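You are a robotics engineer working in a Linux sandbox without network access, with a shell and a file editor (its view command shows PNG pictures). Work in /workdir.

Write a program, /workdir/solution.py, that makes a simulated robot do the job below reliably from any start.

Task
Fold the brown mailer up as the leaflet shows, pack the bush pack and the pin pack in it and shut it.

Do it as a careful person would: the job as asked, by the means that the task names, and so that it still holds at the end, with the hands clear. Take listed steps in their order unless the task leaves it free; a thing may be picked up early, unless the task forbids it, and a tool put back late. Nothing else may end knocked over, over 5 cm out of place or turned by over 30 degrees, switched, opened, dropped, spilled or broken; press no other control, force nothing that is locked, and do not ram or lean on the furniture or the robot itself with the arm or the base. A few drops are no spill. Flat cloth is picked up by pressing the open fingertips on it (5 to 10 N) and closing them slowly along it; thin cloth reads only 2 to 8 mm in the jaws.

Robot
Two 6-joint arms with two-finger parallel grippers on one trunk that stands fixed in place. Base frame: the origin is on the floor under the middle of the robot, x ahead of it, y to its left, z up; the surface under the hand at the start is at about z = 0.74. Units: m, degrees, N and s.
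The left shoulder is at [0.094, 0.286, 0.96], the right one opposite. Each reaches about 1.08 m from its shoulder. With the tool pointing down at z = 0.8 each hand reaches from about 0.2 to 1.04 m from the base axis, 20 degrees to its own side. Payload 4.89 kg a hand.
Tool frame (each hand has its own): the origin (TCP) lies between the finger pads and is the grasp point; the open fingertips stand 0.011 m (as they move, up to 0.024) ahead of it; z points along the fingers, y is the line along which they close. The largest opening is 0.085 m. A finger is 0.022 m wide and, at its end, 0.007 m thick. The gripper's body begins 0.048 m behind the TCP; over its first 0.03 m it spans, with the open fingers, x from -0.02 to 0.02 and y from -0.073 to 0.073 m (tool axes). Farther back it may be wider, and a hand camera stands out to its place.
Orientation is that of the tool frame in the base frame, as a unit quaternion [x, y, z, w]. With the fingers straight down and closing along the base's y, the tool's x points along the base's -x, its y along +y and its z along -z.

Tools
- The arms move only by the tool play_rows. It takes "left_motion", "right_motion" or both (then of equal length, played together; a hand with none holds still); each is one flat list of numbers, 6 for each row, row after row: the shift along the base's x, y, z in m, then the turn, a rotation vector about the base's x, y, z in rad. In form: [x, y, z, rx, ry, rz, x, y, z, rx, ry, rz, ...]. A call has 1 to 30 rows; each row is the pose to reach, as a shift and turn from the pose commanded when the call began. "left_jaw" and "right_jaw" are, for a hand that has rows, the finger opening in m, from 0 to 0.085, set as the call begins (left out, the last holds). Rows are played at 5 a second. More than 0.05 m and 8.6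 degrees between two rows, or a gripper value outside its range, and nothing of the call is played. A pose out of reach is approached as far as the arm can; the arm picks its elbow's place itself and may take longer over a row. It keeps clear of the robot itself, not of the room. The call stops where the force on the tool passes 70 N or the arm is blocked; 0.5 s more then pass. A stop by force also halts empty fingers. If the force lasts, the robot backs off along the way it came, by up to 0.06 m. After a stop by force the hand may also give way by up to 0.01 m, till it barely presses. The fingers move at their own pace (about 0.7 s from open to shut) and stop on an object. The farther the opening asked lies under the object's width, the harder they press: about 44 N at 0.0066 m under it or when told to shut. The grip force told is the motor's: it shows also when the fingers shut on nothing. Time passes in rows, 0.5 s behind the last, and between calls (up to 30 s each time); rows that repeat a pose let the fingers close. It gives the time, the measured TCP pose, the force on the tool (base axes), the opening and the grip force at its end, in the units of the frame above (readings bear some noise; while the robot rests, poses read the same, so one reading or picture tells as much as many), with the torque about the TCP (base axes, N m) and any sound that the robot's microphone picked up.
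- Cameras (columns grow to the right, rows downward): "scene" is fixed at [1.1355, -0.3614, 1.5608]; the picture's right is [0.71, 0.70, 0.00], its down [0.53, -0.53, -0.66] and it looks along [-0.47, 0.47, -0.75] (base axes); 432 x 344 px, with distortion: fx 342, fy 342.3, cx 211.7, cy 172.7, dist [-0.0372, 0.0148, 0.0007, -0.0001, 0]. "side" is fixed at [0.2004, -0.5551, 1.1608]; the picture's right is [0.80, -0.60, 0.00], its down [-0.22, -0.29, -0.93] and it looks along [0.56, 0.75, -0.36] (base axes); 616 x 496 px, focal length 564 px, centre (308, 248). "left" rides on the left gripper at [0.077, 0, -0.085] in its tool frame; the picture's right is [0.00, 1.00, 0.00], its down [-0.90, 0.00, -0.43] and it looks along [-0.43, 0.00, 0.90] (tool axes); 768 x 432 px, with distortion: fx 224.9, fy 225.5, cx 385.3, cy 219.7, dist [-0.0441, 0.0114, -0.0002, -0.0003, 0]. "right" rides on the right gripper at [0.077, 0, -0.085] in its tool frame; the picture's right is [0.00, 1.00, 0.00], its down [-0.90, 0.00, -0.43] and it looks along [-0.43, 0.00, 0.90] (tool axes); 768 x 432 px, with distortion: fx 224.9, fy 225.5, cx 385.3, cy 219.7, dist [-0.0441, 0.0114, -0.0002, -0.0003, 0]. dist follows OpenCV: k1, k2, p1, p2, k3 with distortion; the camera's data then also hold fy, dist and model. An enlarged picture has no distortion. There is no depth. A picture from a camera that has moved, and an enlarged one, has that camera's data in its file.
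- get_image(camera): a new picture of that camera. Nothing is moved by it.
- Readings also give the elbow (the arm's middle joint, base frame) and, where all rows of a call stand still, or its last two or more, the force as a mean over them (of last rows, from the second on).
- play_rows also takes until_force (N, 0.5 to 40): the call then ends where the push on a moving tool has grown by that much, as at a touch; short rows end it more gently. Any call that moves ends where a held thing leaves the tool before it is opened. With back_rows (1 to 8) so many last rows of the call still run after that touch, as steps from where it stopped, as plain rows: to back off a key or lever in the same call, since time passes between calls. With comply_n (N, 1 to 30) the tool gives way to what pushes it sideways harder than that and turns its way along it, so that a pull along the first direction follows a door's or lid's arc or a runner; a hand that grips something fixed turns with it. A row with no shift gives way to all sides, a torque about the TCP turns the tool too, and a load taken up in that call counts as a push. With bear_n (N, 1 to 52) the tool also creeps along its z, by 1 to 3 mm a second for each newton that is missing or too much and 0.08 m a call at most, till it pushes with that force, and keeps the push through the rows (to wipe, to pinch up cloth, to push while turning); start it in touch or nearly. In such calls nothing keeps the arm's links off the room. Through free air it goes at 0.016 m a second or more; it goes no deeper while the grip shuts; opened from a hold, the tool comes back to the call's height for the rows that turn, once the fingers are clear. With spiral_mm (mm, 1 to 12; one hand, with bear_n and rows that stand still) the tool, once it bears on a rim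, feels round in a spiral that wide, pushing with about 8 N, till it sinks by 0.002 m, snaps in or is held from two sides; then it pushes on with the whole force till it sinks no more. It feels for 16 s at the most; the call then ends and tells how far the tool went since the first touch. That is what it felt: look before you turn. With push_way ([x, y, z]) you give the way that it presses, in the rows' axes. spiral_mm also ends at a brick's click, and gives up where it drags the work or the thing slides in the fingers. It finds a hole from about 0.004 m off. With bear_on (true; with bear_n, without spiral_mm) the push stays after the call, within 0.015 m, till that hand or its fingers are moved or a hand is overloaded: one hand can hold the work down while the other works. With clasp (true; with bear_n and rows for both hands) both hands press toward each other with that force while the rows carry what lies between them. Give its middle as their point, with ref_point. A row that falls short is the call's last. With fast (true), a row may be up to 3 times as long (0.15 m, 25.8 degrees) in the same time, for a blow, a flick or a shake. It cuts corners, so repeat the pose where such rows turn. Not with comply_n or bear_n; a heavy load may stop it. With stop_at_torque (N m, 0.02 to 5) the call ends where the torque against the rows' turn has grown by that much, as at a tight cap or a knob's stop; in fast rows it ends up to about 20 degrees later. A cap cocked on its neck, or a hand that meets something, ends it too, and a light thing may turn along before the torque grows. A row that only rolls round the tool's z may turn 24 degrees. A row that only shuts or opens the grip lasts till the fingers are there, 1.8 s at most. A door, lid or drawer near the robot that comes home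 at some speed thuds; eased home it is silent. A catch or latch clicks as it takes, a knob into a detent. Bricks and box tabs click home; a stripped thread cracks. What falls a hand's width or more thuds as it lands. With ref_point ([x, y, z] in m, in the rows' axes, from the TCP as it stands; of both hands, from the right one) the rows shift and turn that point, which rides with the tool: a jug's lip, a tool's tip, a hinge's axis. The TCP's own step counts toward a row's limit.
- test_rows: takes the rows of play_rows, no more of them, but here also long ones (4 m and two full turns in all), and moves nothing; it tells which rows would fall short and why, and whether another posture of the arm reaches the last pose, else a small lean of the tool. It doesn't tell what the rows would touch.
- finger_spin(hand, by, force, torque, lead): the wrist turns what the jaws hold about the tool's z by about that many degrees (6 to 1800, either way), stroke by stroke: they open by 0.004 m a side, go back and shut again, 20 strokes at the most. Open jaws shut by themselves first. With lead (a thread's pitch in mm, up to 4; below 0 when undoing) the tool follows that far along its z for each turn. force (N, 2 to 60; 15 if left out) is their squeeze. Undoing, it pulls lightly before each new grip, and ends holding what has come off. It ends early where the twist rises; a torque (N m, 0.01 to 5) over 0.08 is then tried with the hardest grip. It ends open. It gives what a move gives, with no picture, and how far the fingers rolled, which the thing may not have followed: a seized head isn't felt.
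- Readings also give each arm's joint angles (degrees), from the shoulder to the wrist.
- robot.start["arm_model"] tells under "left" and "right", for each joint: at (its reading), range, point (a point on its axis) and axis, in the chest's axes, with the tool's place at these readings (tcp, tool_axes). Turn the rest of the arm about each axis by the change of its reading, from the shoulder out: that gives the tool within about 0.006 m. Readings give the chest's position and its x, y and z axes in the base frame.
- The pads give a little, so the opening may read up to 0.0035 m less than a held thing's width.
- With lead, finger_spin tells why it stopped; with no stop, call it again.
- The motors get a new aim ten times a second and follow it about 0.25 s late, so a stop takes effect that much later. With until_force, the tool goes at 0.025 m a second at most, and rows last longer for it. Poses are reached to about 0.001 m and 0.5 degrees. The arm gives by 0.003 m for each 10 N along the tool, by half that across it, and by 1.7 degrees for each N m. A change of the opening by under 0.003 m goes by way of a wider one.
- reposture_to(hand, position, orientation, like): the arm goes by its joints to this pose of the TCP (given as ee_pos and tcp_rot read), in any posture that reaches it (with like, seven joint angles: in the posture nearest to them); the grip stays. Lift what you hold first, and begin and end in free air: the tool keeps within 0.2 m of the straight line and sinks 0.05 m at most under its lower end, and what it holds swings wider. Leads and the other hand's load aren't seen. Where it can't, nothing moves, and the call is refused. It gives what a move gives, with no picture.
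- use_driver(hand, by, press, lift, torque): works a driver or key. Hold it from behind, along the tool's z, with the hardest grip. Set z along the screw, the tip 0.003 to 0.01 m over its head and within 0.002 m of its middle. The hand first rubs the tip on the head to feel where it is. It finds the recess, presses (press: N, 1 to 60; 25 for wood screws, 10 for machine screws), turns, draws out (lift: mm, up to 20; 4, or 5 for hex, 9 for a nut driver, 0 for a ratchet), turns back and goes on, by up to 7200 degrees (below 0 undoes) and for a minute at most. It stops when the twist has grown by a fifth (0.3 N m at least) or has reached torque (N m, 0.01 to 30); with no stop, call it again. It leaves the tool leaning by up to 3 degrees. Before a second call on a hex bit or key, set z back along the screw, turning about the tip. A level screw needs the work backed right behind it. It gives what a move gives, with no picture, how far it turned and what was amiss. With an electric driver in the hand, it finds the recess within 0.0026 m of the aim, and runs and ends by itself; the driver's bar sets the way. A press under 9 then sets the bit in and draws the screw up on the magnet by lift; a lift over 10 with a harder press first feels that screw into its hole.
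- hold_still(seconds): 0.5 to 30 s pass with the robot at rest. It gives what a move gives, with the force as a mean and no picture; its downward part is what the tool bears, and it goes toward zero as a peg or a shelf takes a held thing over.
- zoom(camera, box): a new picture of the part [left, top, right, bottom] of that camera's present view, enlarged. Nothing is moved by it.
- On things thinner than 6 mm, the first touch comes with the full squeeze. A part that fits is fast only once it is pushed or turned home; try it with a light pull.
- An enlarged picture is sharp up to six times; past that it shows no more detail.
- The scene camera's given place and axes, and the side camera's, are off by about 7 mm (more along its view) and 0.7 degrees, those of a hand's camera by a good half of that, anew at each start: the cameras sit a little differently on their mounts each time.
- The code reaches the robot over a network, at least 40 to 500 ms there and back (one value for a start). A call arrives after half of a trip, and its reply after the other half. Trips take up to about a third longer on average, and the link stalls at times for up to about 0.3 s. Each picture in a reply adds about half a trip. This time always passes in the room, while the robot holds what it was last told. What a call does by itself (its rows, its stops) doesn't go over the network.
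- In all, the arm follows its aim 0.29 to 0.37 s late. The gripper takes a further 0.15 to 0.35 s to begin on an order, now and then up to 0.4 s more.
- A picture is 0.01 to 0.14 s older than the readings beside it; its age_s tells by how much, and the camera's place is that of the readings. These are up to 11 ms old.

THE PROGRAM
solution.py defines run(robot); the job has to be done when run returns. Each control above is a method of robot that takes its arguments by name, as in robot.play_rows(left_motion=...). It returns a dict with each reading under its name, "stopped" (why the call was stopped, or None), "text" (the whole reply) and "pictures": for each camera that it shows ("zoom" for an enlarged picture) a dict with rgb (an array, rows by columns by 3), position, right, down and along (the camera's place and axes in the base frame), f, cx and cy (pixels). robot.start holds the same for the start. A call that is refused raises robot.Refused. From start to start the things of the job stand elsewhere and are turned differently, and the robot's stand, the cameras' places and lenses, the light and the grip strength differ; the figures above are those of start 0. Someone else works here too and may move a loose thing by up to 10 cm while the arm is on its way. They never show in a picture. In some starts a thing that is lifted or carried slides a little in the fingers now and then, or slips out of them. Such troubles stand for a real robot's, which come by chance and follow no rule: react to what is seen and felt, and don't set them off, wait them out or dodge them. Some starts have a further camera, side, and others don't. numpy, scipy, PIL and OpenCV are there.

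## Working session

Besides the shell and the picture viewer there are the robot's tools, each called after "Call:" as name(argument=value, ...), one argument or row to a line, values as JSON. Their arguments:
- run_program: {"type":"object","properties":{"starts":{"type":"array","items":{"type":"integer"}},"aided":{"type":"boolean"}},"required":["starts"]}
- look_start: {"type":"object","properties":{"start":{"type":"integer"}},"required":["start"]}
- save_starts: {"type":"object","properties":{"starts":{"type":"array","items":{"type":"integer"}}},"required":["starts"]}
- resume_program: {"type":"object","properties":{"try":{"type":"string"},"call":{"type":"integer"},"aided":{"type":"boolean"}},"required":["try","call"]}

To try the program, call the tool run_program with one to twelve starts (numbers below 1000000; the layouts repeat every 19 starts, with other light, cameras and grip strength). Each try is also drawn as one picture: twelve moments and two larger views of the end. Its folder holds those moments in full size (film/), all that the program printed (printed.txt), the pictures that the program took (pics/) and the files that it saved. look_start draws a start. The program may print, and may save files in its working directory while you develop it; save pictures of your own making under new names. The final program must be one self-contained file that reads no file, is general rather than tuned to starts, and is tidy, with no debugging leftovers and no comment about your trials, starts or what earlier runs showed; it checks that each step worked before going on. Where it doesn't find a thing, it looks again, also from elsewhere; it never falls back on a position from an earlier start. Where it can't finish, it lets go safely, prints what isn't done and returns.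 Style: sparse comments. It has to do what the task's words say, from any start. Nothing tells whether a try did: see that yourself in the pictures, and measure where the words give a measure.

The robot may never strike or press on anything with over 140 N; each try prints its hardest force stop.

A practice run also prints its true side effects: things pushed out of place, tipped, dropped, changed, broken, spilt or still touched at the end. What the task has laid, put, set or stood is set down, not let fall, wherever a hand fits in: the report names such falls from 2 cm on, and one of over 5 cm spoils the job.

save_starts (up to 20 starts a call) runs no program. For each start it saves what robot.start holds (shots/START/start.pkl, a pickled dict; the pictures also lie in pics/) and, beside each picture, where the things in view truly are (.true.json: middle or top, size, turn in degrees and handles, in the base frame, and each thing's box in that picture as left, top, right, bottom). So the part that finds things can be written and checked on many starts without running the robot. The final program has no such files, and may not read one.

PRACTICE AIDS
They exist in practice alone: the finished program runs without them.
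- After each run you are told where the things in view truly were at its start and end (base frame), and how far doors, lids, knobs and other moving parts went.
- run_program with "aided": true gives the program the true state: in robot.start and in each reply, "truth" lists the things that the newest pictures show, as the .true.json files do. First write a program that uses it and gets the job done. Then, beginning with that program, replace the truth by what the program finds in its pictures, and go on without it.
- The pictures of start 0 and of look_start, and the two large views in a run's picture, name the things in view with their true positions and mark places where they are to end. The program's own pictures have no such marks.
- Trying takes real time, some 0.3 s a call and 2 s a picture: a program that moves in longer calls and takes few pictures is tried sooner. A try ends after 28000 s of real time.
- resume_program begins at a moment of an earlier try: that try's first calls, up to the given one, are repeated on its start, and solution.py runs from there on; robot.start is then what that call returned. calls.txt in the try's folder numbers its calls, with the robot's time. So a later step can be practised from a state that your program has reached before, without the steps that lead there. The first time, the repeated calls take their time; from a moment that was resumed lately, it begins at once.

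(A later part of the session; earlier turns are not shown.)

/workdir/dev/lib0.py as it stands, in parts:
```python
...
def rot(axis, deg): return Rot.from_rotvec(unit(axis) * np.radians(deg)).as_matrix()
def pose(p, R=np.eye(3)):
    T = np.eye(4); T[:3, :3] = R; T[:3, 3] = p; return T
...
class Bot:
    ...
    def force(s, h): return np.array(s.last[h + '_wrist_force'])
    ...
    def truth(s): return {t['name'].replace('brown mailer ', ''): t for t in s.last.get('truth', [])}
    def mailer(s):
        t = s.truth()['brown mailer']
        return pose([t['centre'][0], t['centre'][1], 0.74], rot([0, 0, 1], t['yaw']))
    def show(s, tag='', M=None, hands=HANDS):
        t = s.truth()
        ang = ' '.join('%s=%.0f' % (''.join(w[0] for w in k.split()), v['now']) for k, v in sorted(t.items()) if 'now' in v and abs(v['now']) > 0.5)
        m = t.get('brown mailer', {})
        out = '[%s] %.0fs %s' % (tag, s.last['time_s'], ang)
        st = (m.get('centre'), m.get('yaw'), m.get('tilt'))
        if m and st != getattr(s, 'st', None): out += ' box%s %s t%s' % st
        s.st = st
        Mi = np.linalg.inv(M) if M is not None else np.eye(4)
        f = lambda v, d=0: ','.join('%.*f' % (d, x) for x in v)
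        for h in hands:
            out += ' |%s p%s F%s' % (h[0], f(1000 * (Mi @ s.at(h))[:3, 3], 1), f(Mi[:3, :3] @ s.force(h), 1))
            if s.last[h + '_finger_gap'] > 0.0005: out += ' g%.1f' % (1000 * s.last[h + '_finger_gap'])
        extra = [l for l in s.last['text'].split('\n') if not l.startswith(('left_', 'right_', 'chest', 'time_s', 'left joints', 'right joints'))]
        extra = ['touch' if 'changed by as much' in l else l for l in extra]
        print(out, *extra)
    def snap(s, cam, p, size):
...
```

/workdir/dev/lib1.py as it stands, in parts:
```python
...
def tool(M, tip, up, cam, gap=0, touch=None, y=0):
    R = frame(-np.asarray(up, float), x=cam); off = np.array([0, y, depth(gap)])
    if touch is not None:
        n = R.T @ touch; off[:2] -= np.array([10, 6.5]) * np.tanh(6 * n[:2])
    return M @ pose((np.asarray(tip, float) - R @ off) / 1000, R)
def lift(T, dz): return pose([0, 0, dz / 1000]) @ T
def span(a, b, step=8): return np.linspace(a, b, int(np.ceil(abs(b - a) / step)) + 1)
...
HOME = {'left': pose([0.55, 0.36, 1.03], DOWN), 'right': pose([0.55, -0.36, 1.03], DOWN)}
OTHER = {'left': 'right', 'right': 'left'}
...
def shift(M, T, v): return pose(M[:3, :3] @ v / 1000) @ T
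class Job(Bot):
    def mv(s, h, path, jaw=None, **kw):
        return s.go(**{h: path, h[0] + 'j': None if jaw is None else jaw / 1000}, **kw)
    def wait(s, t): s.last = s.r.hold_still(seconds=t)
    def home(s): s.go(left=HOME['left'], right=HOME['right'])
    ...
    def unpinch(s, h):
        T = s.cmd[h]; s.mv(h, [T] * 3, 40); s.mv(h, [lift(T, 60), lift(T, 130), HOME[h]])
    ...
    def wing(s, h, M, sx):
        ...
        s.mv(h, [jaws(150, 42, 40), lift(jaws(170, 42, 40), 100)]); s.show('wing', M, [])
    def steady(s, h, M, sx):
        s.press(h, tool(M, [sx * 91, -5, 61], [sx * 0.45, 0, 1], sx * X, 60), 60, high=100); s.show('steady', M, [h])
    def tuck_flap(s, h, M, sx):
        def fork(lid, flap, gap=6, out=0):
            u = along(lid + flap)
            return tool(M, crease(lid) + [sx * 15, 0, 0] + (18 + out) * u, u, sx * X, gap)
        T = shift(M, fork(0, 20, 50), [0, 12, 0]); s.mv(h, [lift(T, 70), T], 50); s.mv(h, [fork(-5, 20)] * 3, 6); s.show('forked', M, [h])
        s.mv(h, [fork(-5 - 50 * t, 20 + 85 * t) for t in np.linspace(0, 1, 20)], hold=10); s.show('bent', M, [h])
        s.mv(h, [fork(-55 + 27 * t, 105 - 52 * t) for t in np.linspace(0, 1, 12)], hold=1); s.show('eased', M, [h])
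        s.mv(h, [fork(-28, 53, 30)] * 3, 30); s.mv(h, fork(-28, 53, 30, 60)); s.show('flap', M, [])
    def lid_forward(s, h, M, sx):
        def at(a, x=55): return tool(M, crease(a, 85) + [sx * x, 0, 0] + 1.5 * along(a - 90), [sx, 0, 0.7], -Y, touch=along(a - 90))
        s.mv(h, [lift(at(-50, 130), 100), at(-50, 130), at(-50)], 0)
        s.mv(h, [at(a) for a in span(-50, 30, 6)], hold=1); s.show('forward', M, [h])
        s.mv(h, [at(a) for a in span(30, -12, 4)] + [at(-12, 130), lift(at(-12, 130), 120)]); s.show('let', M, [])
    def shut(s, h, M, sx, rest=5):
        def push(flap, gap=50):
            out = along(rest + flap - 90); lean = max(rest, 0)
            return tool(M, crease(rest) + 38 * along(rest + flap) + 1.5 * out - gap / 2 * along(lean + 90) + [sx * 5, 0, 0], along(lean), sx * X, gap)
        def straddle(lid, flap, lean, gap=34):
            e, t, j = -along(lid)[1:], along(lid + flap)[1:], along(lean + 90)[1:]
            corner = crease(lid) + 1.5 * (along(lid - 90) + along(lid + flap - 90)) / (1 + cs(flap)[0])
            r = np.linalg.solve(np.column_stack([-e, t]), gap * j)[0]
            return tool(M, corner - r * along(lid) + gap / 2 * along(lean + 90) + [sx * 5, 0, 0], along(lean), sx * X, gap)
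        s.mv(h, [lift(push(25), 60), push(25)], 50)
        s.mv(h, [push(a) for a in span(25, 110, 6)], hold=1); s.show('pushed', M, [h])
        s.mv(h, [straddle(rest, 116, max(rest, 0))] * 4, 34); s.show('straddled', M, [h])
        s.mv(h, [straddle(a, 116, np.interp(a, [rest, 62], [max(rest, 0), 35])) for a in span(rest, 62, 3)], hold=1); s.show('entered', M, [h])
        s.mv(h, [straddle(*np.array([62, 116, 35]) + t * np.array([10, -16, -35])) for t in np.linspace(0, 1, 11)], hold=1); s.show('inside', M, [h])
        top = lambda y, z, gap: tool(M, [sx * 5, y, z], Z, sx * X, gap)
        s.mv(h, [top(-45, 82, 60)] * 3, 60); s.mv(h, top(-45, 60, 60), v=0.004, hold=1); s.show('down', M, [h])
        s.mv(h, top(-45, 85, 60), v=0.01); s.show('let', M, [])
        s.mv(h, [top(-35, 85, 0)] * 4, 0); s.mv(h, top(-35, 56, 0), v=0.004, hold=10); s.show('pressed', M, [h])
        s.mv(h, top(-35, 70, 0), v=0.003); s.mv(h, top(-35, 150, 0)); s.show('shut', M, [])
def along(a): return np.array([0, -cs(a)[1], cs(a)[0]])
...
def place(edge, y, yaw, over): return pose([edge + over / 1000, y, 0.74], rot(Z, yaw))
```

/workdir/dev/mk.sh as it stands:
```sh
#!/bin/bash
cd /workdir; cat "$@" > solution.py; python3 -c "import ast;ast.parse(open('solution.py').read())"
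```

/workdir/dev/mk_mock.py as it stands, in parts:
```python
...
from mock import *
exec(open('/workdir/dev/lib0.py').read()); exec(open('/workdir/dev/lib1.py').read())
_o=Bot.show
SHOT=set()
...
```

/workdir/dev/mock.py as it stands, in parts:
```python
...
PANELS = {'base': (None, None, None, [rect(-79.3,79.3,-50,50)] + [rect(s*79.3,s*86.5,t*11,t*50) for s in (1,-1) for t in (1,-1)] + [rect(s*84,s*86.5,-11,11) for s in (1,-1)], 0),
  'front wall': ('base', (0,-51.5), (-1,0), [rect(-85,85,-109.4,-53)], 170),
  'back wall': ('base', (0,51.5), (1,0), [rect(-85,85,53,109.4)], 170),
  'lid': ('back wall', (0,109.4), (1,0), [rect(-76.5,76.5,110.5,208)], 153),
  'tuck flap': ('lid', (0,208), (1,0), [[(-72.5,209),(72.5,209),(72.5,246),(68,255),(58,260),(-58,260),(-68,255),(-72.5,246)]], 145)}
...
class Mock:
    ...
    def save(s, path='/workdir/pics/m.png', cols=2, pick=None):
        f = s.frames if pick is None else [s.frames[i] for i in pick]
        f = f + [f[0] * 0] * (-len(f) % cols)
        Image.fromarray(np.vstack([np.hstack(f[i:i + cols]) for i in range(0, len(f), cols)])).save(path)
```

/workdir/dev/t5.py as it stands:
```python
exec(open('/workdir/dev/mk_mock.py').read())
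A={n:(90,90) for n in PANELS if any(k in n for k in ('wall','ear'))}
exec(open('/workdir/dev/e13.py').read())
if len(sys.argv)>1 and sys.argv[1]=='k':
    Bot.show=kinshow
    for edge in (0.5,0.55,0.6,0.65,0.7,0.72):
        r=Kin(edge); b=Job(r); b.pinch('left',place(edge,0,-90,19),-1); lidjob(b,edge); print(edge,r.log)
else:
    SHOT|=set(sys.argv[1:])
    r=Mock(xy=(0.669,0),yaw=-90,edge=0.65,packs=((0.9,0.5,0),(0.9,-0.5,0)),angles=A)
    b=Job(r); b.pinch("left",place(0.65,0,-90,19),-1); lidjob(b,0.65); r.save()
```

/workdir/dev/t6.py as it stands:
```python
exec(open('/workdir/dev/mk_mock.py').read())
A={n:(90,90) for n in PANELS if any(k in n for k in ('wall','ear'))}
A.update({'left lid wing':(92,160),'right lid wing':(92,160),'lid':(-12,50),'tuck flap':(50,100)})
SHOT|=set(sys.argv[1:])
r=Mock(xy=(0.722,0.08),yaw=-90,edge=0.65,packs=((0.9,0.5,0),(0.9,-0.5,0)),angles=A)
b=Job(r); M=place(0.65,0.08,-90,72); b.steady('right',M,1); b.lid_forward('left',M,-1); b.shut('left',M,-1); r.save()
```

View /workdir/pics/m.png

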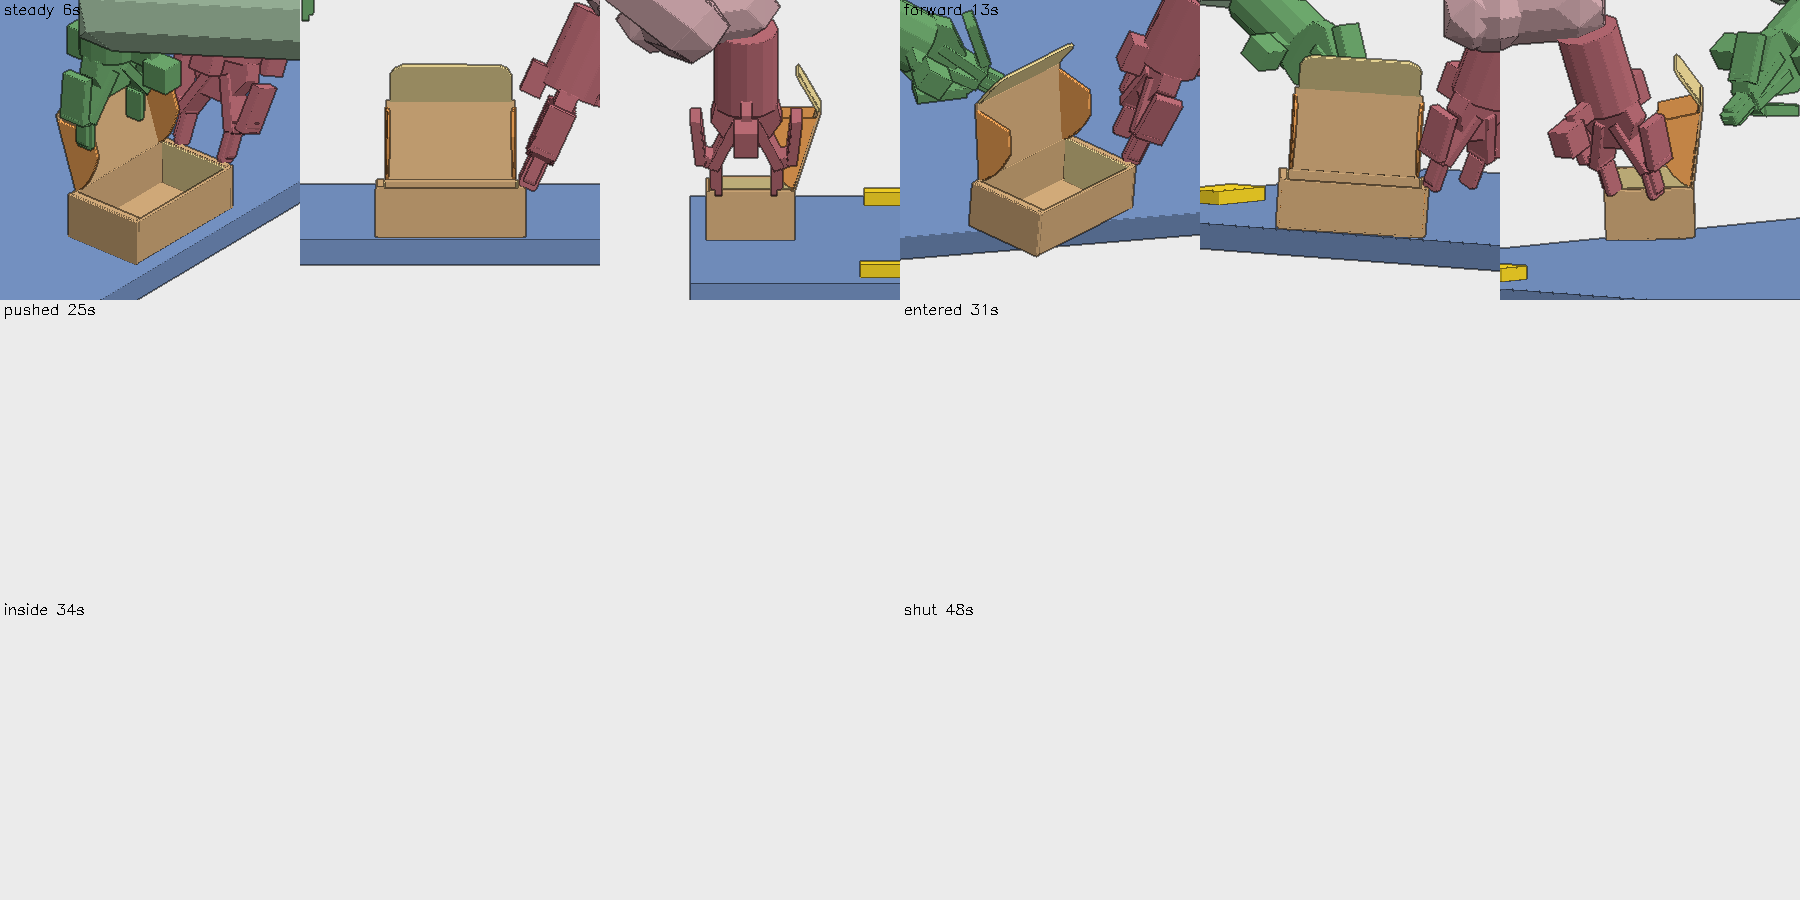

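```bash
cd /workdir; python3 - <<'EOF'
s=open('dev/lib1.py').read()
a=s.index("    def steady("); b=s.index("    def tuck_flap(")
s=s[:a]+'''    def steady(s, h, M, sx):
        at = lambda out, gap: tool(M, np.array([sx * 85, -22, 38]) + out * along(24), along(24), -Y, gap)
        s.mv(h, [at(110, 32), at(40, 32)], 32); s.mv(h, at(0, 32), v=0.015); s.mv(h, [at(0, 10)] * 4, 0); s.show('steady', M, [h])
    def leave(s, h):
        T = s.cmd[h]; s.mv(h, [T] * 3, 32); s.mv(h, [T @ pose([0, 0, -0.05]), T @ pose([0, 0, -0.12]), HOME[h]])
'''+s[b:]
s=s.replace("span(-50, 30, 6)","span(-50, 25, 6)").replace("span(30, -12, 4)","span(25, -15, 4)").replace("at(-12, 130)","at(-15, 130)")
s=s.replace("def shut(s, h, M, sx, rest=5)","def shut(s, h, M, sx, rest=2)")
s=s.replace("s.show('straddled', M, [h])","s.show('straddled', M, [h]); s.leave(OTHER[h])")
open('dev/lib1.py','w').write(s)
EOF
cat > dev/e13.py <<'EOF'
def lidjob(b, edge):
    M = place(edge, 0, -90, 19); G = np.linalg.inv(M) @ b.cmd['left']
    M = place(edge, 0.08, -90, min(110, 775 - 1000 * edge)); b.mv('left', M @ G, v=0.015, hold=1); b.show('moved', M, [])
    b.wing('right', M, 1)
    b.steady('right', M, 1); b.unpinch('left')
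    b.wing('left', M, -1)
    b.tuck_flap('left', M, -1)
    b.lid_forward('left', M, -1)
    b.shut('left', M, -1)
    b.home(); b.wait(5); b.show('end', M, [])
    return M
def run(robot):
    b = Job(robot); M = lidjob(b, 0.65)
    b.snap('scene', M[:3,3]+[0,0,0.05], 0.25)
EOF
python3 dev/t5.py k | cut -c1-300
sed -i "s/b.steady('right',M,1)/b.steady('right',M,1)/" dev/t6.py
python3 dev/t6.py forward pushed entered inside down shut | sed -E 's/ (bw|fw|lbe|lfe|liw|low|lwt|rbe|rfe|riw|row|rwt)=(89|90|91)//g' | cut -c1-150
```

```text
0.5 []
0.55 []
0.6 []
0.65 []
0.7 []
0.72 []
[steady] 6s llw=92 l=-19 rlw=92 tf=49 box[0.721, 0.08, 0.742] -90.0 t0 |r p85.0,-31.9,60.1 F-0.1,0.0,-0.3 g9.2
      R.pad>row:31 R.pad>riw:31
[forward] 13s bw=92 llw=92 l=20 rlw=91 tf=31 box[0.721, 0.08, 0.742] -90.0 t1 |l p-71.1,27.8,156.5 F-0.6,2.1,1.4
      R.pad>row:37 R.pad>riw:38 L.pad>l:5 R.sidebox>tf:3
[let] 17s llw=92 l=-11 rlw=91 tf=39 box[0.721, 0.08, 0.741] -90.0 t0
      L.pad>l:4 R.sidebox>tf:2 R.pad>row:36 R.pad>riw:38
[pushed] 25s bw=92 llw=92 l=-10 rlw=91 tf=42 box[0.721, 0.08, 0.742] -90.0 t0 |l p-4.8,37.7,176.0 F-0.0,3.6,23.7 g51.1
      R.pad>row:22 R.pad>riw:22 L.pad>tf:6 L.pad>l:11
[straddled] 26s bw=92 llw=92 l=-2 rlw=91 tf=42 |l p-4.9,32.6,179.7 F0.4,1.2,36.9 g34.8
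      L.pad>l:19 L.pad>tf:5 R.pad>row:22 R.pad>riw:22
[entered] 36s llw=92 l=89 rlw=91 tf=10 box[0.729, 0.08, 0.761] -90.0 t23 |l p-5.0,-38.8,105.1 F-0.0,-1.8,4.0 g34.2
      L.pad>l:21 R.pad>row:22 R.pad>riw:22 L.pad>tf:1
[inside] 39s llw=92 l=76 rlw=91 tf=-38 box[0.755, 0.08, 0.742] -90.0 t0 |l p-5.0,-29.0,105.8 F0.0,-0.8,2.8 g34.1
      L.pad>l:10 L.pad>tf:7
[down] 43s bw=92 llw=92 l=87 rlw=91 tf=14 box[0.759, 0.08, 0.745] -90.0 t4 |l p-5.0,-44.7,81.8 F0.0,1.0,8.8 g60.4
      L.pad>l:4 L.pad>tf:2
[let] 44s llw=92 l=74 rlw=91 tf=15 box[0.76, 0.08, 0.746] -90.0 t6
      L.pad>l:4
[pressed] 50s bw=92 llw=92 l=87 rlw=91 tf=9 box[0.757, 0.08, 0.763] -90.0 t25 |l p-4.9,-36.2,83.7 F0.2,-3.5,11.2
      L.pad>l:6
[shut] 53s llw=92 l=47 rlw=91 tf=19 box[0.764, 0.08, 0.742] -90.0 t0
      L.pad>l:6 L.pad>tf:0
```

View /workdir/pics/m.png

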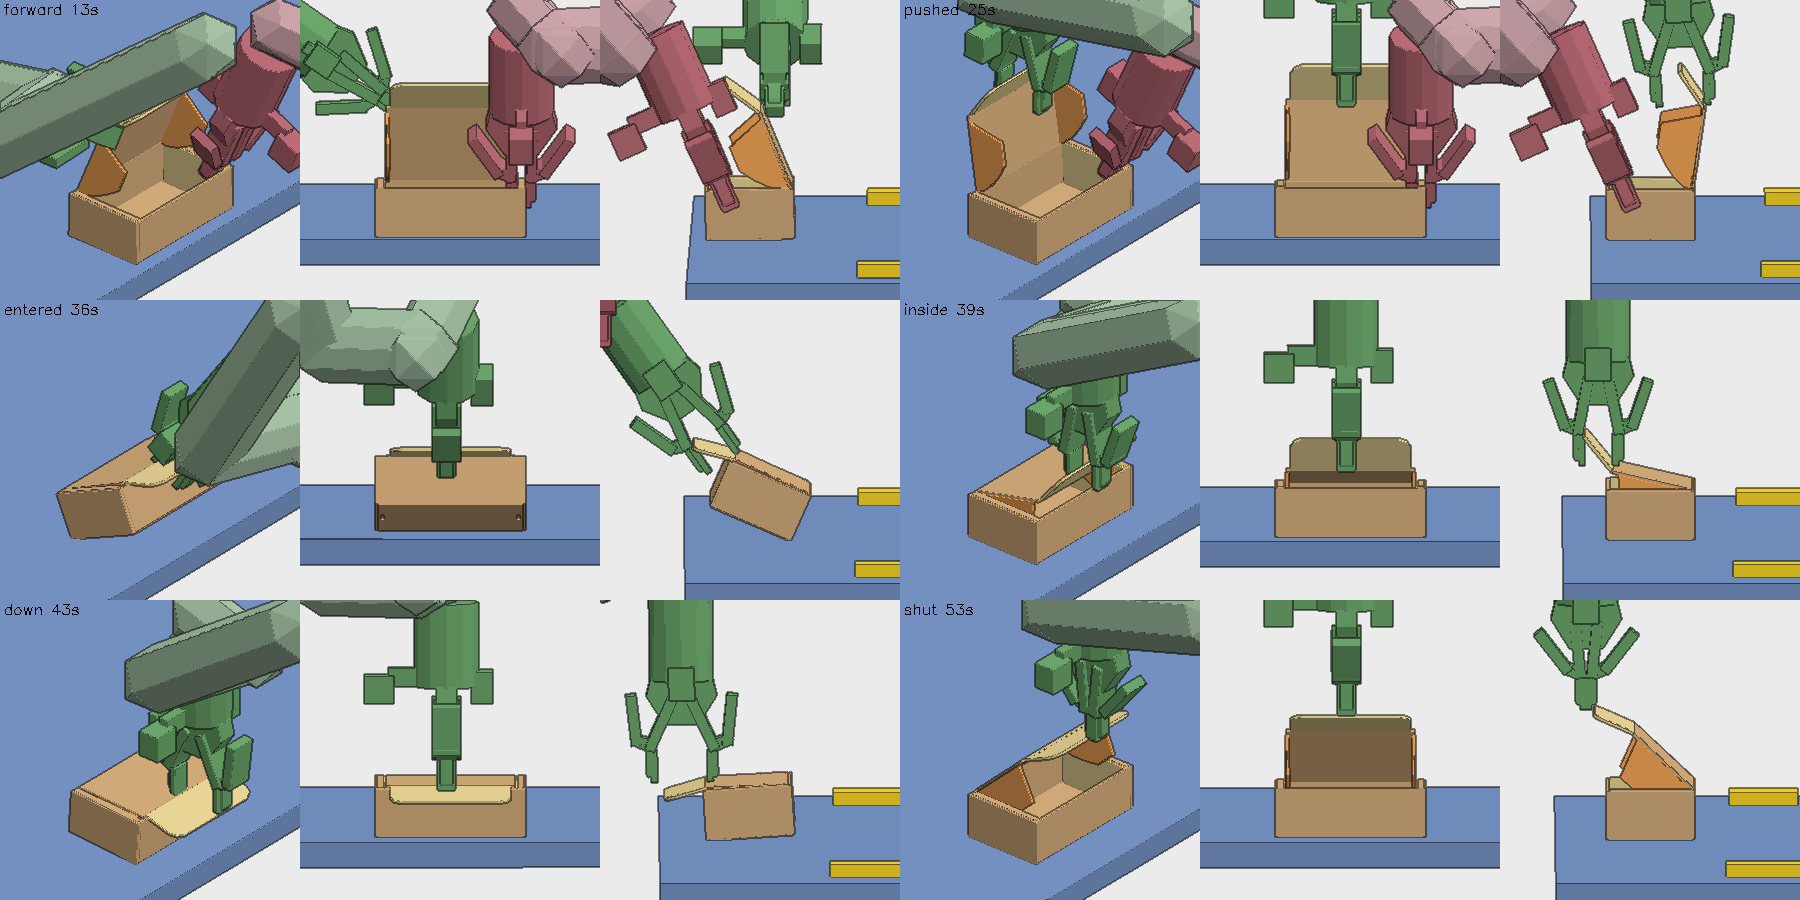

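```bash
cd /workdir; tail -4 runs/022_start8/calls.txt; python3 - <<'EOF'
s=open('dev/lib0.py').read()
s=s.replace("if 'now' in v and abs(v['now']) > 0.5)","if 'now' in v and abs(v['now']) > 0.5 and not (getattr(s, 'brief', 0) and ('wall' in k or 'ear' in k) and abs(v['now'] - 90) < 6))")
open('dev/lib0.py','w').write(s)
EOF
cat > dev/e12.py <<'EOF'
def run(robot):
    b = Job(robot); edge = 0.65; b.brief = 1
    M = place(edge, 0, -90, 19); G = np.linalg.inv(M) @ b.cmd['left']
    M = place(edge, 0.08, -90, min(110, 775 - 1000 * edge)); b.mv('left', M @ G, v=0.015, hold=1); b.show('moved', M, [])
    b.wing('right', M, 1)
    b.steady('right', M, 1); b.unpinch('left')
    b.wing('left', M, -1)
    b.tuck_flap('left', M, -1); print('calls', b.n)
    b.lid_forward('left', M, -1); print('calls', b.n)
    b.snap('scene', M[:3,3]+[0,0,0.08], 0.3)
    P = pose([0.817, 0.412, 0.74], rot(Z, -3)); T = tool(P, [0, 0, 5], Z, -X, 54)
    b.mv('left', [lift(T, 200), lift(T, 30), T], 75); b.wait(2); F0 = b.force('left')
    b.mv('left', [T] * 4, 0); b.mv('left', lift(T, 15)); b.wait(3); print(b.force('left') - F0, b.last['left_finger_gap'], b.last['left_gripper_force'])
EOF
dev/mk.sh dev/lib0.py dev/lib1.py dev/e12.py
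```

```text
125 375.8 s play_rows
126 376.9 s play_rows
127 377.0 s get_image
128 377.2 s zoom
```

Call:
resume_program(
  try="022_start8",
  call=126,
  aided=true,
)

```text
start 8: the program ran to its end; ended at 479 s after 37 calls; force stops 0; side effects: spares box right side is still touched; spares box right inner is still touched; pack bushes is still touched; picture: runs/023_start8/film.png
truly, at the start (base frame, m): brown mailer middle [0.758, 0.027, 0.741], turned -96.0 degrees; bush pack middle [0.817, 0.412, 0.748], turned -3.0 degrees; brown mailer inside top [0.762, 0.026, 0.743], turned -96.0 degrees; pin pack middle [0.767, -0.313, 0.748], turned -168.0 degrees; brown mailer left inner wall middle [0.776, 0.207, 0.741], turned to -0.0 degrees (shut 90.0, open 0.0); brown mailer left wall top middle [0.773, 0.176, 0.741], turned to -0.0 degrees (shut 90.0, open 0.0); brown mailer left front ear middle [0.69, 0.142, 0.741], turned to -0.0 degrees (shut 90.0, open 0.0); brown mailer right inner wall middle [0.739, -0.154, 0.741], turned to -0.0 degrees (shut 90.0, open 0.0); brown mailer left outer wall middle [0.77, 0.143, 0.741], turned to -0.0 degrees (shut 90.0, open 0.0); brown mailer right front ear middle [0.668, -0.072, 0.741], turned to -0.0 degrees (shut 90.0, open 0.0); brown mailer right wall top middle [0.743, -0.122, 0.741], turned to -0.0 degrees (shut 90.0, open 0.0); brown mailer right outer wall middle [0.746, -0.09, 0.741], turned to -0.0 degrees (shut 90.0, open 0.0); brown mailer left back ear middle [0.848, 0.125, 0.741], turned to 0.0 degrees (shut 90.0, open 0.0); brown mailer front wall middle [0.678, 0.035, 0.741], turned to 0.0 degrees (shut 90.0, open 0.0); brown mailer right back ear middle [0.826, -0.088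, 0.741], turned to 0.0 degrees (shut 90.0, open 0.0); brown mailer left lid wing middle [0.927, 0.108, 0.741], turned to 0.0 degrees (shut 90.0, open 0.0)
truly, at the end (base frame, m): brown mailer middle [0.759, 0.079, 0.742], turned -90.0 degrees; bush pack middle [0.817, 0.411, 0.764], turned -3.0 degrees; brown mailer inside top [0.763, 0.079, 0.743], turned -90.0 degrees; pin pack middle [0.767, -0.313, 0.748], turned -168.0 degrees; brown mailer right wall top middle [0.759, -0.006, 0.799], turned to 93.6 degrees (shut 90.0, open 0.0); brown mailer right front ear middle [0.73, -0.006, 0.769], turned to 89.4 degrees (shut 90.0, open 0.0); brown mailer right inner wall middle [0.759, -0.003, 0.771], turned to 86.9 degrees (shut 90.0, open 0.0); brown mailer right outer wall middle [0.759, -0.01, 0.771], turned to 89.6 degrees (shut 90.0, open 0.0); brown mailer right lid wing middle [0.785, 0.002, 0.848], turned to 90.6 degrees (shut 90.0, open 0.0); brown mailer front wall middle [0.708, 0.079, 0.771], turned to 89.7 degrees (shut 90.0, open 0.0); brown mailer back wall middle [0.81, 0.079, 0.771], turned to 91.3 degrees (shut 90.0, open 0.0); brown mailer lid middle [0.807, 0.079, 0.849], turned to 2.6 degrees (shut 90.0, open 0.0); brown mailer tuck flap middle [0.786, 0.079, 0.917], turned to 39.9 degrees (shut 90.0, open 0.0); brown mailer left inner wall middle [0.76, 0.16, 0.771], turned to 86.3 degrees (shut 90.0, open 0.0); brown mailer left wall top middle [0.76, 0.164, 0.8], turned to 93.0 degrees (shut 90.0, open 0.0); brown mailer left front ear middle [0.731, 0.164, 0.769], turned to 89.4 degrees (shut 90.0, open 0.0)
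truly, parts that move: brown mailer left inner wall turns from 90 (shut) to 0 (open) degrees: -0 at the start, -0 to 109.4 on the way, 86.3 at the end; brown mailer left wall top turns from 90 (shut) to 0 (open) degrees: -0 at the start, -0 to 99.2 on the way, 93 at the end; brown mailer left front ear turns from 90 (shut) to 0 (open) degrees: -0 at the start, -0 to 90.7 on the way, 89.4 at the end; brown mailer right inner wall turns from 90 (shut) to 0 (open) degrees: -0 at the start, -0 to 109.5 on the way, 86.9 at the end; brown mailer left outer wall turns from 90 (shut) to 0 (open) degrees: -0 at the start, -0 to 90.4 on the way, 89.5 at the end; brown mailer right front ear turns from 90 (shut) to 0 (open) degrees: -0 at the start, -0 to 93.1 on the way, 89.4 at the end; brown mailer right wall top turns from 90 (shut) to 0 (open) degrees: -0 at the start, -0 to 98.9 on the way, 93.6 at the end; brown mailer right outer wall turns from 90 (shut) to 0 (open) degrees: -0 at the start, -0 to 90.4 on the way, 89.6 at the end
[moved] 379s llw=2 l=-3 box[0.759, 0.082, 0.742] -90.0 t0
[swung] 388s l=-3 rlw=130 box[0.76, 0.083, 0.742] -89.0 t0 |r p74.5,42.5,121.9 F1.5,0.1,0.0 g40.0
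[folded] 393s l=-1 rlw=158 tf=1 box[0.759, 0.082, 0.742] -90.0 t0 |r p75.8,49.0,123.2 F2.2,-0.0,-0.7 g12.7
[wing] 398s llw=2 l=-4
[steady] 406s rlw=91 box[0.759, 0.08, 0.742] -90.0 t0 |r p85.3,-31.3,62.8 F-5.8,0.5,-1.0 g9.3
[swung] 422s llw=132 l=-2 rlw=91 box[0.759, 0.079, 0.743] -90.0 t1 |l p-72.7,41.4,120.4 F-1.8,0.1,-0.7 g40.2
[folded] 427s llw=162 l=-1 rlw=91 tf=1 box[0.759, 0.079, 0.742] -90.0 t0 |l p-73.8,47.3,121.7 F0.1,0.4,0.2 g11.8
[wing] 432s llw=94 l=-4 rlw=91
[forked] 440s llw=94 l=-3 rlw=91 tf=8 box[0.76, 0.079, 0.742] -90.0 t0 |l p-14.4,50.1,198.5 F1.3,-1.5,-0.1 g7.9
left the tool
[bent] 447s llw=93 l=-36 rlw=91 tf=91 box[0.759, 0.078, 0.742] -90.0 t1 |l p-14.7,101.2,148.5 F-1.3,4.0,10.4 g7.7
[eased] 450s llw=93 l=-17 rlw=91 tf=44 box[0.759, 0.079, 0.742] -90.0 t0 |l p-16.0,80.4,184.9 F-0.5,0.2,-0.9 g5.9
[flap] 453s llw=93 l=-17 rlw=91 tf=44
calls 25
[forward] 462s llw=93 l=18 rlw=91 tf=40 box[0.756, 0.079, 0.743] -89.0 t1 |l p-73.6,28.7,156.6 F-1.7,4.1,-0.1
[let] 466s l=3 rlw=91 tf=40 box[0.759, 0.079, 0.742] -90.0 t0
calls 28
[-1.   0.2 -1.6] 0.0542 27.9
```

```bash
cd /workdir; cut -c1-170 runs/023_start8/printed.txt | head -12
```

```text
[moved] 379s llw=2 l=-3 box[0.759, 0.082, 0.742] -90.0 t0
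[swung] 388s l=-3 rlw=130 box[0.76, 0.083, 0.742] -89.0 t0 |r p74.5,42.5,121.9 F1.5,0.1,0.0 g40.0
[folded] 393s l=-1 rlw=158 tf=1 box[0.759, 0.082, 0.742] -90.0 t0 |r p75.8,49.0,123.2 F2.2,-0.0,-0.7 g12.7
[wing] 398s llw=2 l=-4
[steady] 406s rlw=91 box[0.759, 0.08, 0.742] -90.0 t0 |r p85.3,-31.3,62.8 F-5.8,0.5,-1.0 g9.3
[swung] 422s llw=132 l=-2 rlw=91 box[0.759, 0.079, 0.743] -90.0 t1 |l p-72.7,41.4,120.4 F-1.8,0.1,-0.7 g40.2
[folded] 427s llw=162 l=-1 rlw=91 tf=1 box[0.759, 0.079, 0.742] -90.0 t0 |l p-73.8,47.3,121.7 F0.1,0.4,0.2 g11.8
[wing] 432s llw=94 l=-4 rlw=91
[forked] 440s llw=94 l=-3 rlw=91 tf=8 box[0.76, 0.079, 0.742] -90.0 t0 |l p-14.4,50.1,198.5 F1.3,-1.5,-0.1 g7.9
left the tool
[bent] 447s llw=93 l=-36 rlw=91 tf=91 box[0.759, 0.078, 0.742] -90.0 t1 |l p-14.7,101.2,148.5 F-1.3,4.0,10.4 g7.7
[eased] 450s llw=93 l=-17 rlw=91 tf=44 box[0.759, 0.079, 0.742] -90.0 t0 |l p-16.0,80.4,184.9 F-0.5,0.2,-0.9 g5.9
```

```bash
cd /workdir; sed -n 152,156p runs/023_start8/calls.txt; cat > dev/e12.py <<'EOF'
def run(robot):
    b = Job(robot); edge = 0.65; b.brief = 1
    M = place(edge, 0.079, -90, 109)
    b.shut('left', M, -1, 4)
    b.home(); b.wait(10); b.show('end', M, [])
    b.snap('scene', M[:3,3]+[0,0,0.04], 0.25); b.snap('side', M[:3,3]+[0,0,0.04], 0.25)
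EOF
dev/mk.sh dev/lib0.py dev/lib1.py dev/e12.py
```

```text
152 452.2 s play_rows
153 453.4 s play_rows
154 458.2 s play_rows
155 461.9 s play_rows
156 465.9 s play_rows
```

Call:
resume_program(
  try="023_start8",
  call=155,
  aided=true,
)

```text
start 8: the program ran to its end; ended at 517 s after 20 calls; force stops 0; side effects: none; picture: runs/024_start8/film.png
truly, at the start (base frame, m): brown mailer middle [0.758, 0.027, 0.741], turned -96.0 degrees; bush pack middle [0.817, 0.412, 0.748], turned -3.0 degrees; brown mailer inside top [0.762, 0.026, 0.743], turned -96.0 degrees; pin pack middle [0.767, -0.313, 0.748], turned -168.0 degrees; brown mailer left inner wall middle [0.776, 0.207, 0.741], turned to -0.0 degrees (shut 90.0, open 0.0); brown mailer left wall top middle [0.773, 0.176, 0.741], turned to -0.0 degrees (shut 90.0, open 0.0); brown mailer left front ear middle [0.69, 0.142, 0.741], turned to -0.0 degrees (shut 90.0, open 0.0); brown mailer right inner wall middle [0.739, -0.154, 0.741], turned to -0.0 degrees (shut 90.0, open 0.0); brown mailer left outer wall middle [0.77, 0.143, 0.741], turned to -0.0 degrees (shut 90.0, open 0.0); brown mailer right front ear middle [0.668, -0.072, 0.741], turned to -0.0 degrees (shut 90.0, open 0.0); brown mailer right wall top middle [0.743, -0.122, 0.741], turned to -0.0 degrees (shut 90.0, open 0.0); brown mailer right outer wall middle [0.746, -0.09, 0.741], turned to -0.0 degrees (shut 90.0, open 0.0); brown mailer left back ear middle [0.848, 0.125, 0.741], turned to 0.0 degrees (shut 90.0, open 0.0); brown mailer front wall middle [0.678, 0.035, 0.741], turned to 0.0 degrees (shut 90.0, open 0.0); brown mailer right back ear middle [0.826, -0.088, 0.741], turned to 0.0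 degrees (shut 90.0, open 0.0); brown mailer left lid wing middle [0.927, 0.108, 0.741], turned to 0.0 degrees (shut 90.0, open 0.0)
truly, at the end (base frame, m): brown mailer middle [0.761, 0.076, 0.741], turned -94.0 degrees; bush pack middle [0.817, 0.412, 0.748], turned -3.0 degrees; brown mailer inside top [0.765, 0.076, 0.743], turned -94.0 degrees; pin pack middle [0.767, -0.313, 0.748], turned -168.0 degrees; brown mailer tuck flap middle [0.707, 0.08, 0.852], turned to 51.4 degrees (shut 90.0, open 0.0); brown mailer left lid wing middle [0.764, 0.152, 0.812], turned to 93.3 degrees (shut 90.0, open 0.0); brown mailer left wall top middle [0.767, 0.161, 0.799], turned to 93.1 degrees (shut 90.0, open 0.0); brown mailer left outer wall middle [0.767, 0.164, 0.771], turned to 89.5 degrees (shut 90.0, open 0.0); brown mailer left inner wall middle [0.767, 0.157, 0.771], turned to 86.2 degrees (shut 90.0, open 0.0); brown mailer lid middle [0.771, 0.075, 0.829], turned to 52.2 degrees (shut 90.0, open 0.0); brown mailer front wall middle [0.711, 0.079, 0.77], turned to 91.3 degrees (shut 90.0, open 0.0)
truly, parts that move: brown mailer left inner wall turns from 90 (shut) to 0 (open) degrees: -0 at the start, -0 to 86.2 on the way, 86.2 at the end; brown mailer left wall top turns from 90 (shut) to 0 (open) degrees: -0 at the start, -0 to 94.4 on the way, 93.1 at the end; brown mailer left front ear turns from 90 (shut) to 0 (open) degrees: -0 at the start, -0 to -0 on the way, -0 at the end; brown mailer right inner wall turns from 90 (shut) to 0 (open) degrees: -0 at the start, -0 to 87.1 on the way, 87 at the end; brown mailer left outer wall turns from 90 (shut) to 0 (open) degrees: -0 at the start, -0 to 89.5 on the way, 89.5 at the end; brown mailer right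 front ear turns from 90 (shut) to 0 (open) degrees: -0 at the start, -0 to 89.8 on the way, 89.5 at the end; brown mailer right wall top turns from 90 (shut) to 0 (open) degrees: -0 at the start, -0 to 93.7 on the way, 92.3 at the end; brown mailer right outer wall turns from 90 (shut) to 0 (open) degrees: -0 at the start, -0 to 90.3 on the way, 89.5 at the end
[pushed] 473s llw=93 l=6 rlw=91 tf=109 box[0.759, 0.079, 0.741] -90.0 t0 |l p-2.8,31.1,166.4 F1.7,-0.6,2.2 g50.8
[straddled] 474s llw=93 l=5 rlw=91 tf=116 |l p-2.8,26.1,165.4 F0.3,-0.4,2.9 g34.0
[entered] 485s llw=93 l=65 rlw=91 tf=89 box[0.771, 0.08, 0.741] -90.0 t0 |l p-3.9,-40.3,102.7 F0.8,-0.4,2.7 g35.1
[inside] 489s llw=93 l=74 rlw=91 tf=67 box[0.773, 0.079, 0.741] -90.0 t0 |l p-2.9,-31.4,103.2 F-0.0,-0.9,2.4 g34.2
[down] 492s llw=93 l=85 rlw=91 tf=48 box[0.769, 0.079, 0.741] -89.0 t0 |l p-2.9,-45.9,81.9 F-1.5,2.1,10.0 g61.4
[let] 494s llw=93 l=72 rlw=91 tf=54 box[0.768, 0.08, 0.741] -90.0 t0
[pressed] 500s llw=93 l=87 rlw=91 tf=31 |l p-3.3,-37.6,87.0 F-2.6,-4.5,20.7
[shut] 503s llw=93 l=52 rlw=91 tf=51 box[0.761, 0.076, 0.741] -94.0 t0
[end] 517s llw=93 l=52 tf=51
```

```bash
cd /workdir; grep -E " 43[0-9]\.[0-9] s" runs/023_start8/calls.txt; python3 - <<'EOF'
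s=open('dev/lib1.py').read()
s=s.replace("def fork(lid, flap, gap=6, out=0)","def fork(lid, flap, gap=3, out=0)").replace("s.mv(h, [fork(-5, 20)] * 3, 6)","s.mv(h, [fork(-8, 24)] * 4, 0)")
s=s.replace("T = shift(M, fork(0, 20, 50), [0, 12, 0])","T = fork(-8, 24, 50)")
s=s.replace("[fork(-5 - 50 * t, 20 + 85 * t) for t in np.linspace(0, 1, 20)]","[fork(-8 - 44 * t, 24 + 76 * t) for t in np.linspace(0, 1, 20)]")
s=s.replace("[fork(-55 + 27 * t, 105 - 52 * t) for t in np.linspace(0, 1, 12)]","[fork(-52 + 24 * t, 100 - 48 * t) for t in np.linspace(0, 1, 12)]")
s=s.replace("s.show('straddled', M, [h]); s.leave(OTHER[h])","s.show('straddled', M, [h]); s.leave(OTHER[h], False); s.backstop(OTHER[h], M, -sx)")
s=s.replace("""    def leave(s, h):
        T = s.cmd[h]; s.mv(h, [T] * 3, 32); s.mv(h, [T @ pose([0, 0, -0.05]), T @ pose([0, 0, -0.12]), HOME[h]])
""","""    def leave(s, h, home=True):
        T = s.cmd[h]; s.mv(h, [T] * 3, 32); s.mv(h, [T @ pose([0, 0, -0.05]), T @ pose([0, 0, -0.1])] + [HOME[h]] * home)
    def backstop(s, h, M, sx):
        at = lambda x, y, z: tool(M, [sx * x, y, z], [sx, 0.4, 0.8], -Y, touch=Y)
        s.mv(h, [shift(M, s.cmd[h], [sx * 90, 0, 0]), at(150, 75, 70), at(25, 75, 28)], 0); s.mv(h, at(25, 53, 28), v=0.006); s.show('backstop', M, [h])
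    def pack(s, h, P, width, M, floor):
        cams = [k * P[:3, 0] for k in (1, -1)]; cam = min(cams, key=lambda c: c[0])
        grip = tool(np.eye(4), P[:3, 3] * 1000 + [0, 0, 8], Z, cam, width)
        s.mv(h, [lift(grip, 120), lift(grip, 30)], width + 26); s.mv(h, grip, v=0.015); s.mv(h, [grip] * 4, 0); s.show('gripped', None, [h])
        goal = tool(M, [0, 1, floor + 8], Z, X * np.sign(cam @ M[:3, 0]), width)
        s.mv(h, [lift(grip, 90), lift(goal, 90 - floor), lift(goal, 30)], v=0.025, w=6); s.show('above', M, [h])
        s.mv(h, lift(goal, -2), v=0.002, until_force=4); s.show('set', M, [h]); print([(k, v['centre'], v['yaw'], v.get('tilt')) for k, v in s.truth().items() if 'pack' in k])
        T = s.cmd[h]; s.mv(h, [T] * 3, width + 6); s.show('open', M, [h]); s.mv(h, [lift(T, 30), shift(M, T, [0, -10, 100]), HOME[h]], v=0.02); s.show('packed', M, []); print([(k, v['centre'], v['yaw'], v.get('tilt')) for k, v in s.truth().items() if 'pack' in k])
""")
s=s.replace("[sx * 5, 0, 0]","[-sx * 10, 0, 0]").replace("[sx * 5, y, z]","[-sx * 10, y, z]").replace("116","120").replace("[10, -16, -35]","[10, -20, -35]")
open('dev/lib1.py','w').write(s)
EOF
cat > dev/e12.py <<'EOF'
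def run(robot):
    b = Job(robot); edge = 0.65; b.brief = 1
    M = place(edge, 0.079, -90, 109)
    b.tuck_flap('left', M, -1); b.mv('left', HOME['left']); b.leave('right'); print('calls', b.n)
    b.pack('right', pose([0.767, -0.313, 0.74], rot(Z, -168)), 44, M, 3)
    b.pack('left', pose([0.817, 0.412, 0.74], rot(Z, -3)), 54, b.mailer(), 19); print('calls', b.n)
    M = b.mailer(); b.steady('right', M, 1)
    b.lid_forward('left', M, -1); print('calls', b.n)
    b.shut('left', M, -1, 4)
    b.mv('right', [shift(M, b.cmd['right'], [0, 30, 0]), shift(M, b.cmd['right'], [60, 30, 120])]); b.home(); b.wait(10); b.show('end', M, [])
    if hasattr(robot, 'get_image'): b.snap('scene', M[:3,3]+[0,0,0.04], 0.25); b.snap('side', M[:3,3]+[0,0,0.04], 0.25)
EOF
cat > dev/t6.py <<'EOF'
exec(open('/workdir/dev/mk_mock.py').read())
A={n:(90,90) for n in PANELS if any(k in n for k in ('wall','ear'))}
A.update({'left lid wing':(92,160),'right lid wing':(92,160),'lid':(12,20),'tuck flap':(50,100)})
SHOT|=set(sys.argv[1:])
r=Mock(xy=(0.775,0.08),yaw=-90,edge=0.7,packs=((0.9,0.5,0),(0.9,-0.5,0)),angles=A)
b=Job(r); b.brief=1; M=place(0.7,0.08,-90,75); b.steady('right',M,1); b.shut('left',M,-1,4); r.save()
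EOF
python3 dev/t6.py backstop entered inside shut | cut -c1-150; dev/mk.sh dev/lib0.py dev/lib1.py dev/e12.py
```

```text
145 430.4 s play_rows
146 432.2 s play_rows
147 438.4 s play_rows
148 439.7 s play_rows
[steady] 6s llw=92 l=5 rlw=92 tf=48 box[0.774, 0.08, 0.742] -90.0 t0 |r p85.0,-31.9,60.1 F1.1,0.1,-0.7 g9.1
      R.pad>row:30 R.pad>riw:30
[pushed] 14s llw=92 l=14 rlw=91 tf=102 |l p10.2,32.0,169.2 F0.5,-2.1,5.6 g50.3
      R.pad>row:30 R.pad>riw:31 L.pad>tf:3
[straddled] 15s llw=92 l=13 rlw=91 tf=117 |l p10.2,28.0,165.7 F0.6,-2.1,5.6 g34.2
      L.pad>tf:3 R.pad>row:23 R.pad>riw:30
[backstop] 23s llw=92 l=14 rlw=91 tf=116 box[0.775, 0.08, 0.743] -90.0 t2 |r p40.6,70.6,40.9 F0.0,2.7,1.4
      L.pad>tf:5 R.pad>row:22 R.pad>riw:22 R.pad>fw:2 R.link>bw:2 R.pad>bw:3 !lim3-right
[entered] 29s llw=92 l=66 rlw=91 tf=114 box[0.776, 0.08, 0.742] -90.0 t0 |l p9.9,-37.6,103.3 F-0.2,-4.7,2.2 g34.3
      R.pad>bw:3 L.pad>tf:5
[inside] 32s llw=92 l=70 rlw=91 tf=101 box[0.776, 0.08, 0.741] -90.0 t0 |l p10.0,-29.0,105.9 F0.1,-0.7,2.9 g34.0
      R.pad>bw:3 L.pad>tf:5 L.pad>l:3
[down] 35s llw=92 l=89 rlw=91 tf=89 box[0.774, 0.08, 0.742] -91.0 t0 |l p10.0,-45.1,79.5 F0.1,-0.4,1.9 g60.0
      R.pad>bw:0 L.pad>l:3
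[let] 36s llw=92 l=88 rlw=91 tf=91 box[0.774, 0.08, 0.741] -91.0 t0
      L.pad>l:1
[pressed] 42s llw=92 l=92 rlw=91 tf=87 box[0.773, 0.08, 0.741] -90.0 t0 |l p10.1,-35.1,81.4 F0.2,-0.3,4.1
      L.pad>l:2
[shut] 45s llw=92 l=88 rlw=91 tf=90 box[0.772, 0.08, 0.742] -90.0 t0
      L.pad>l:2
```

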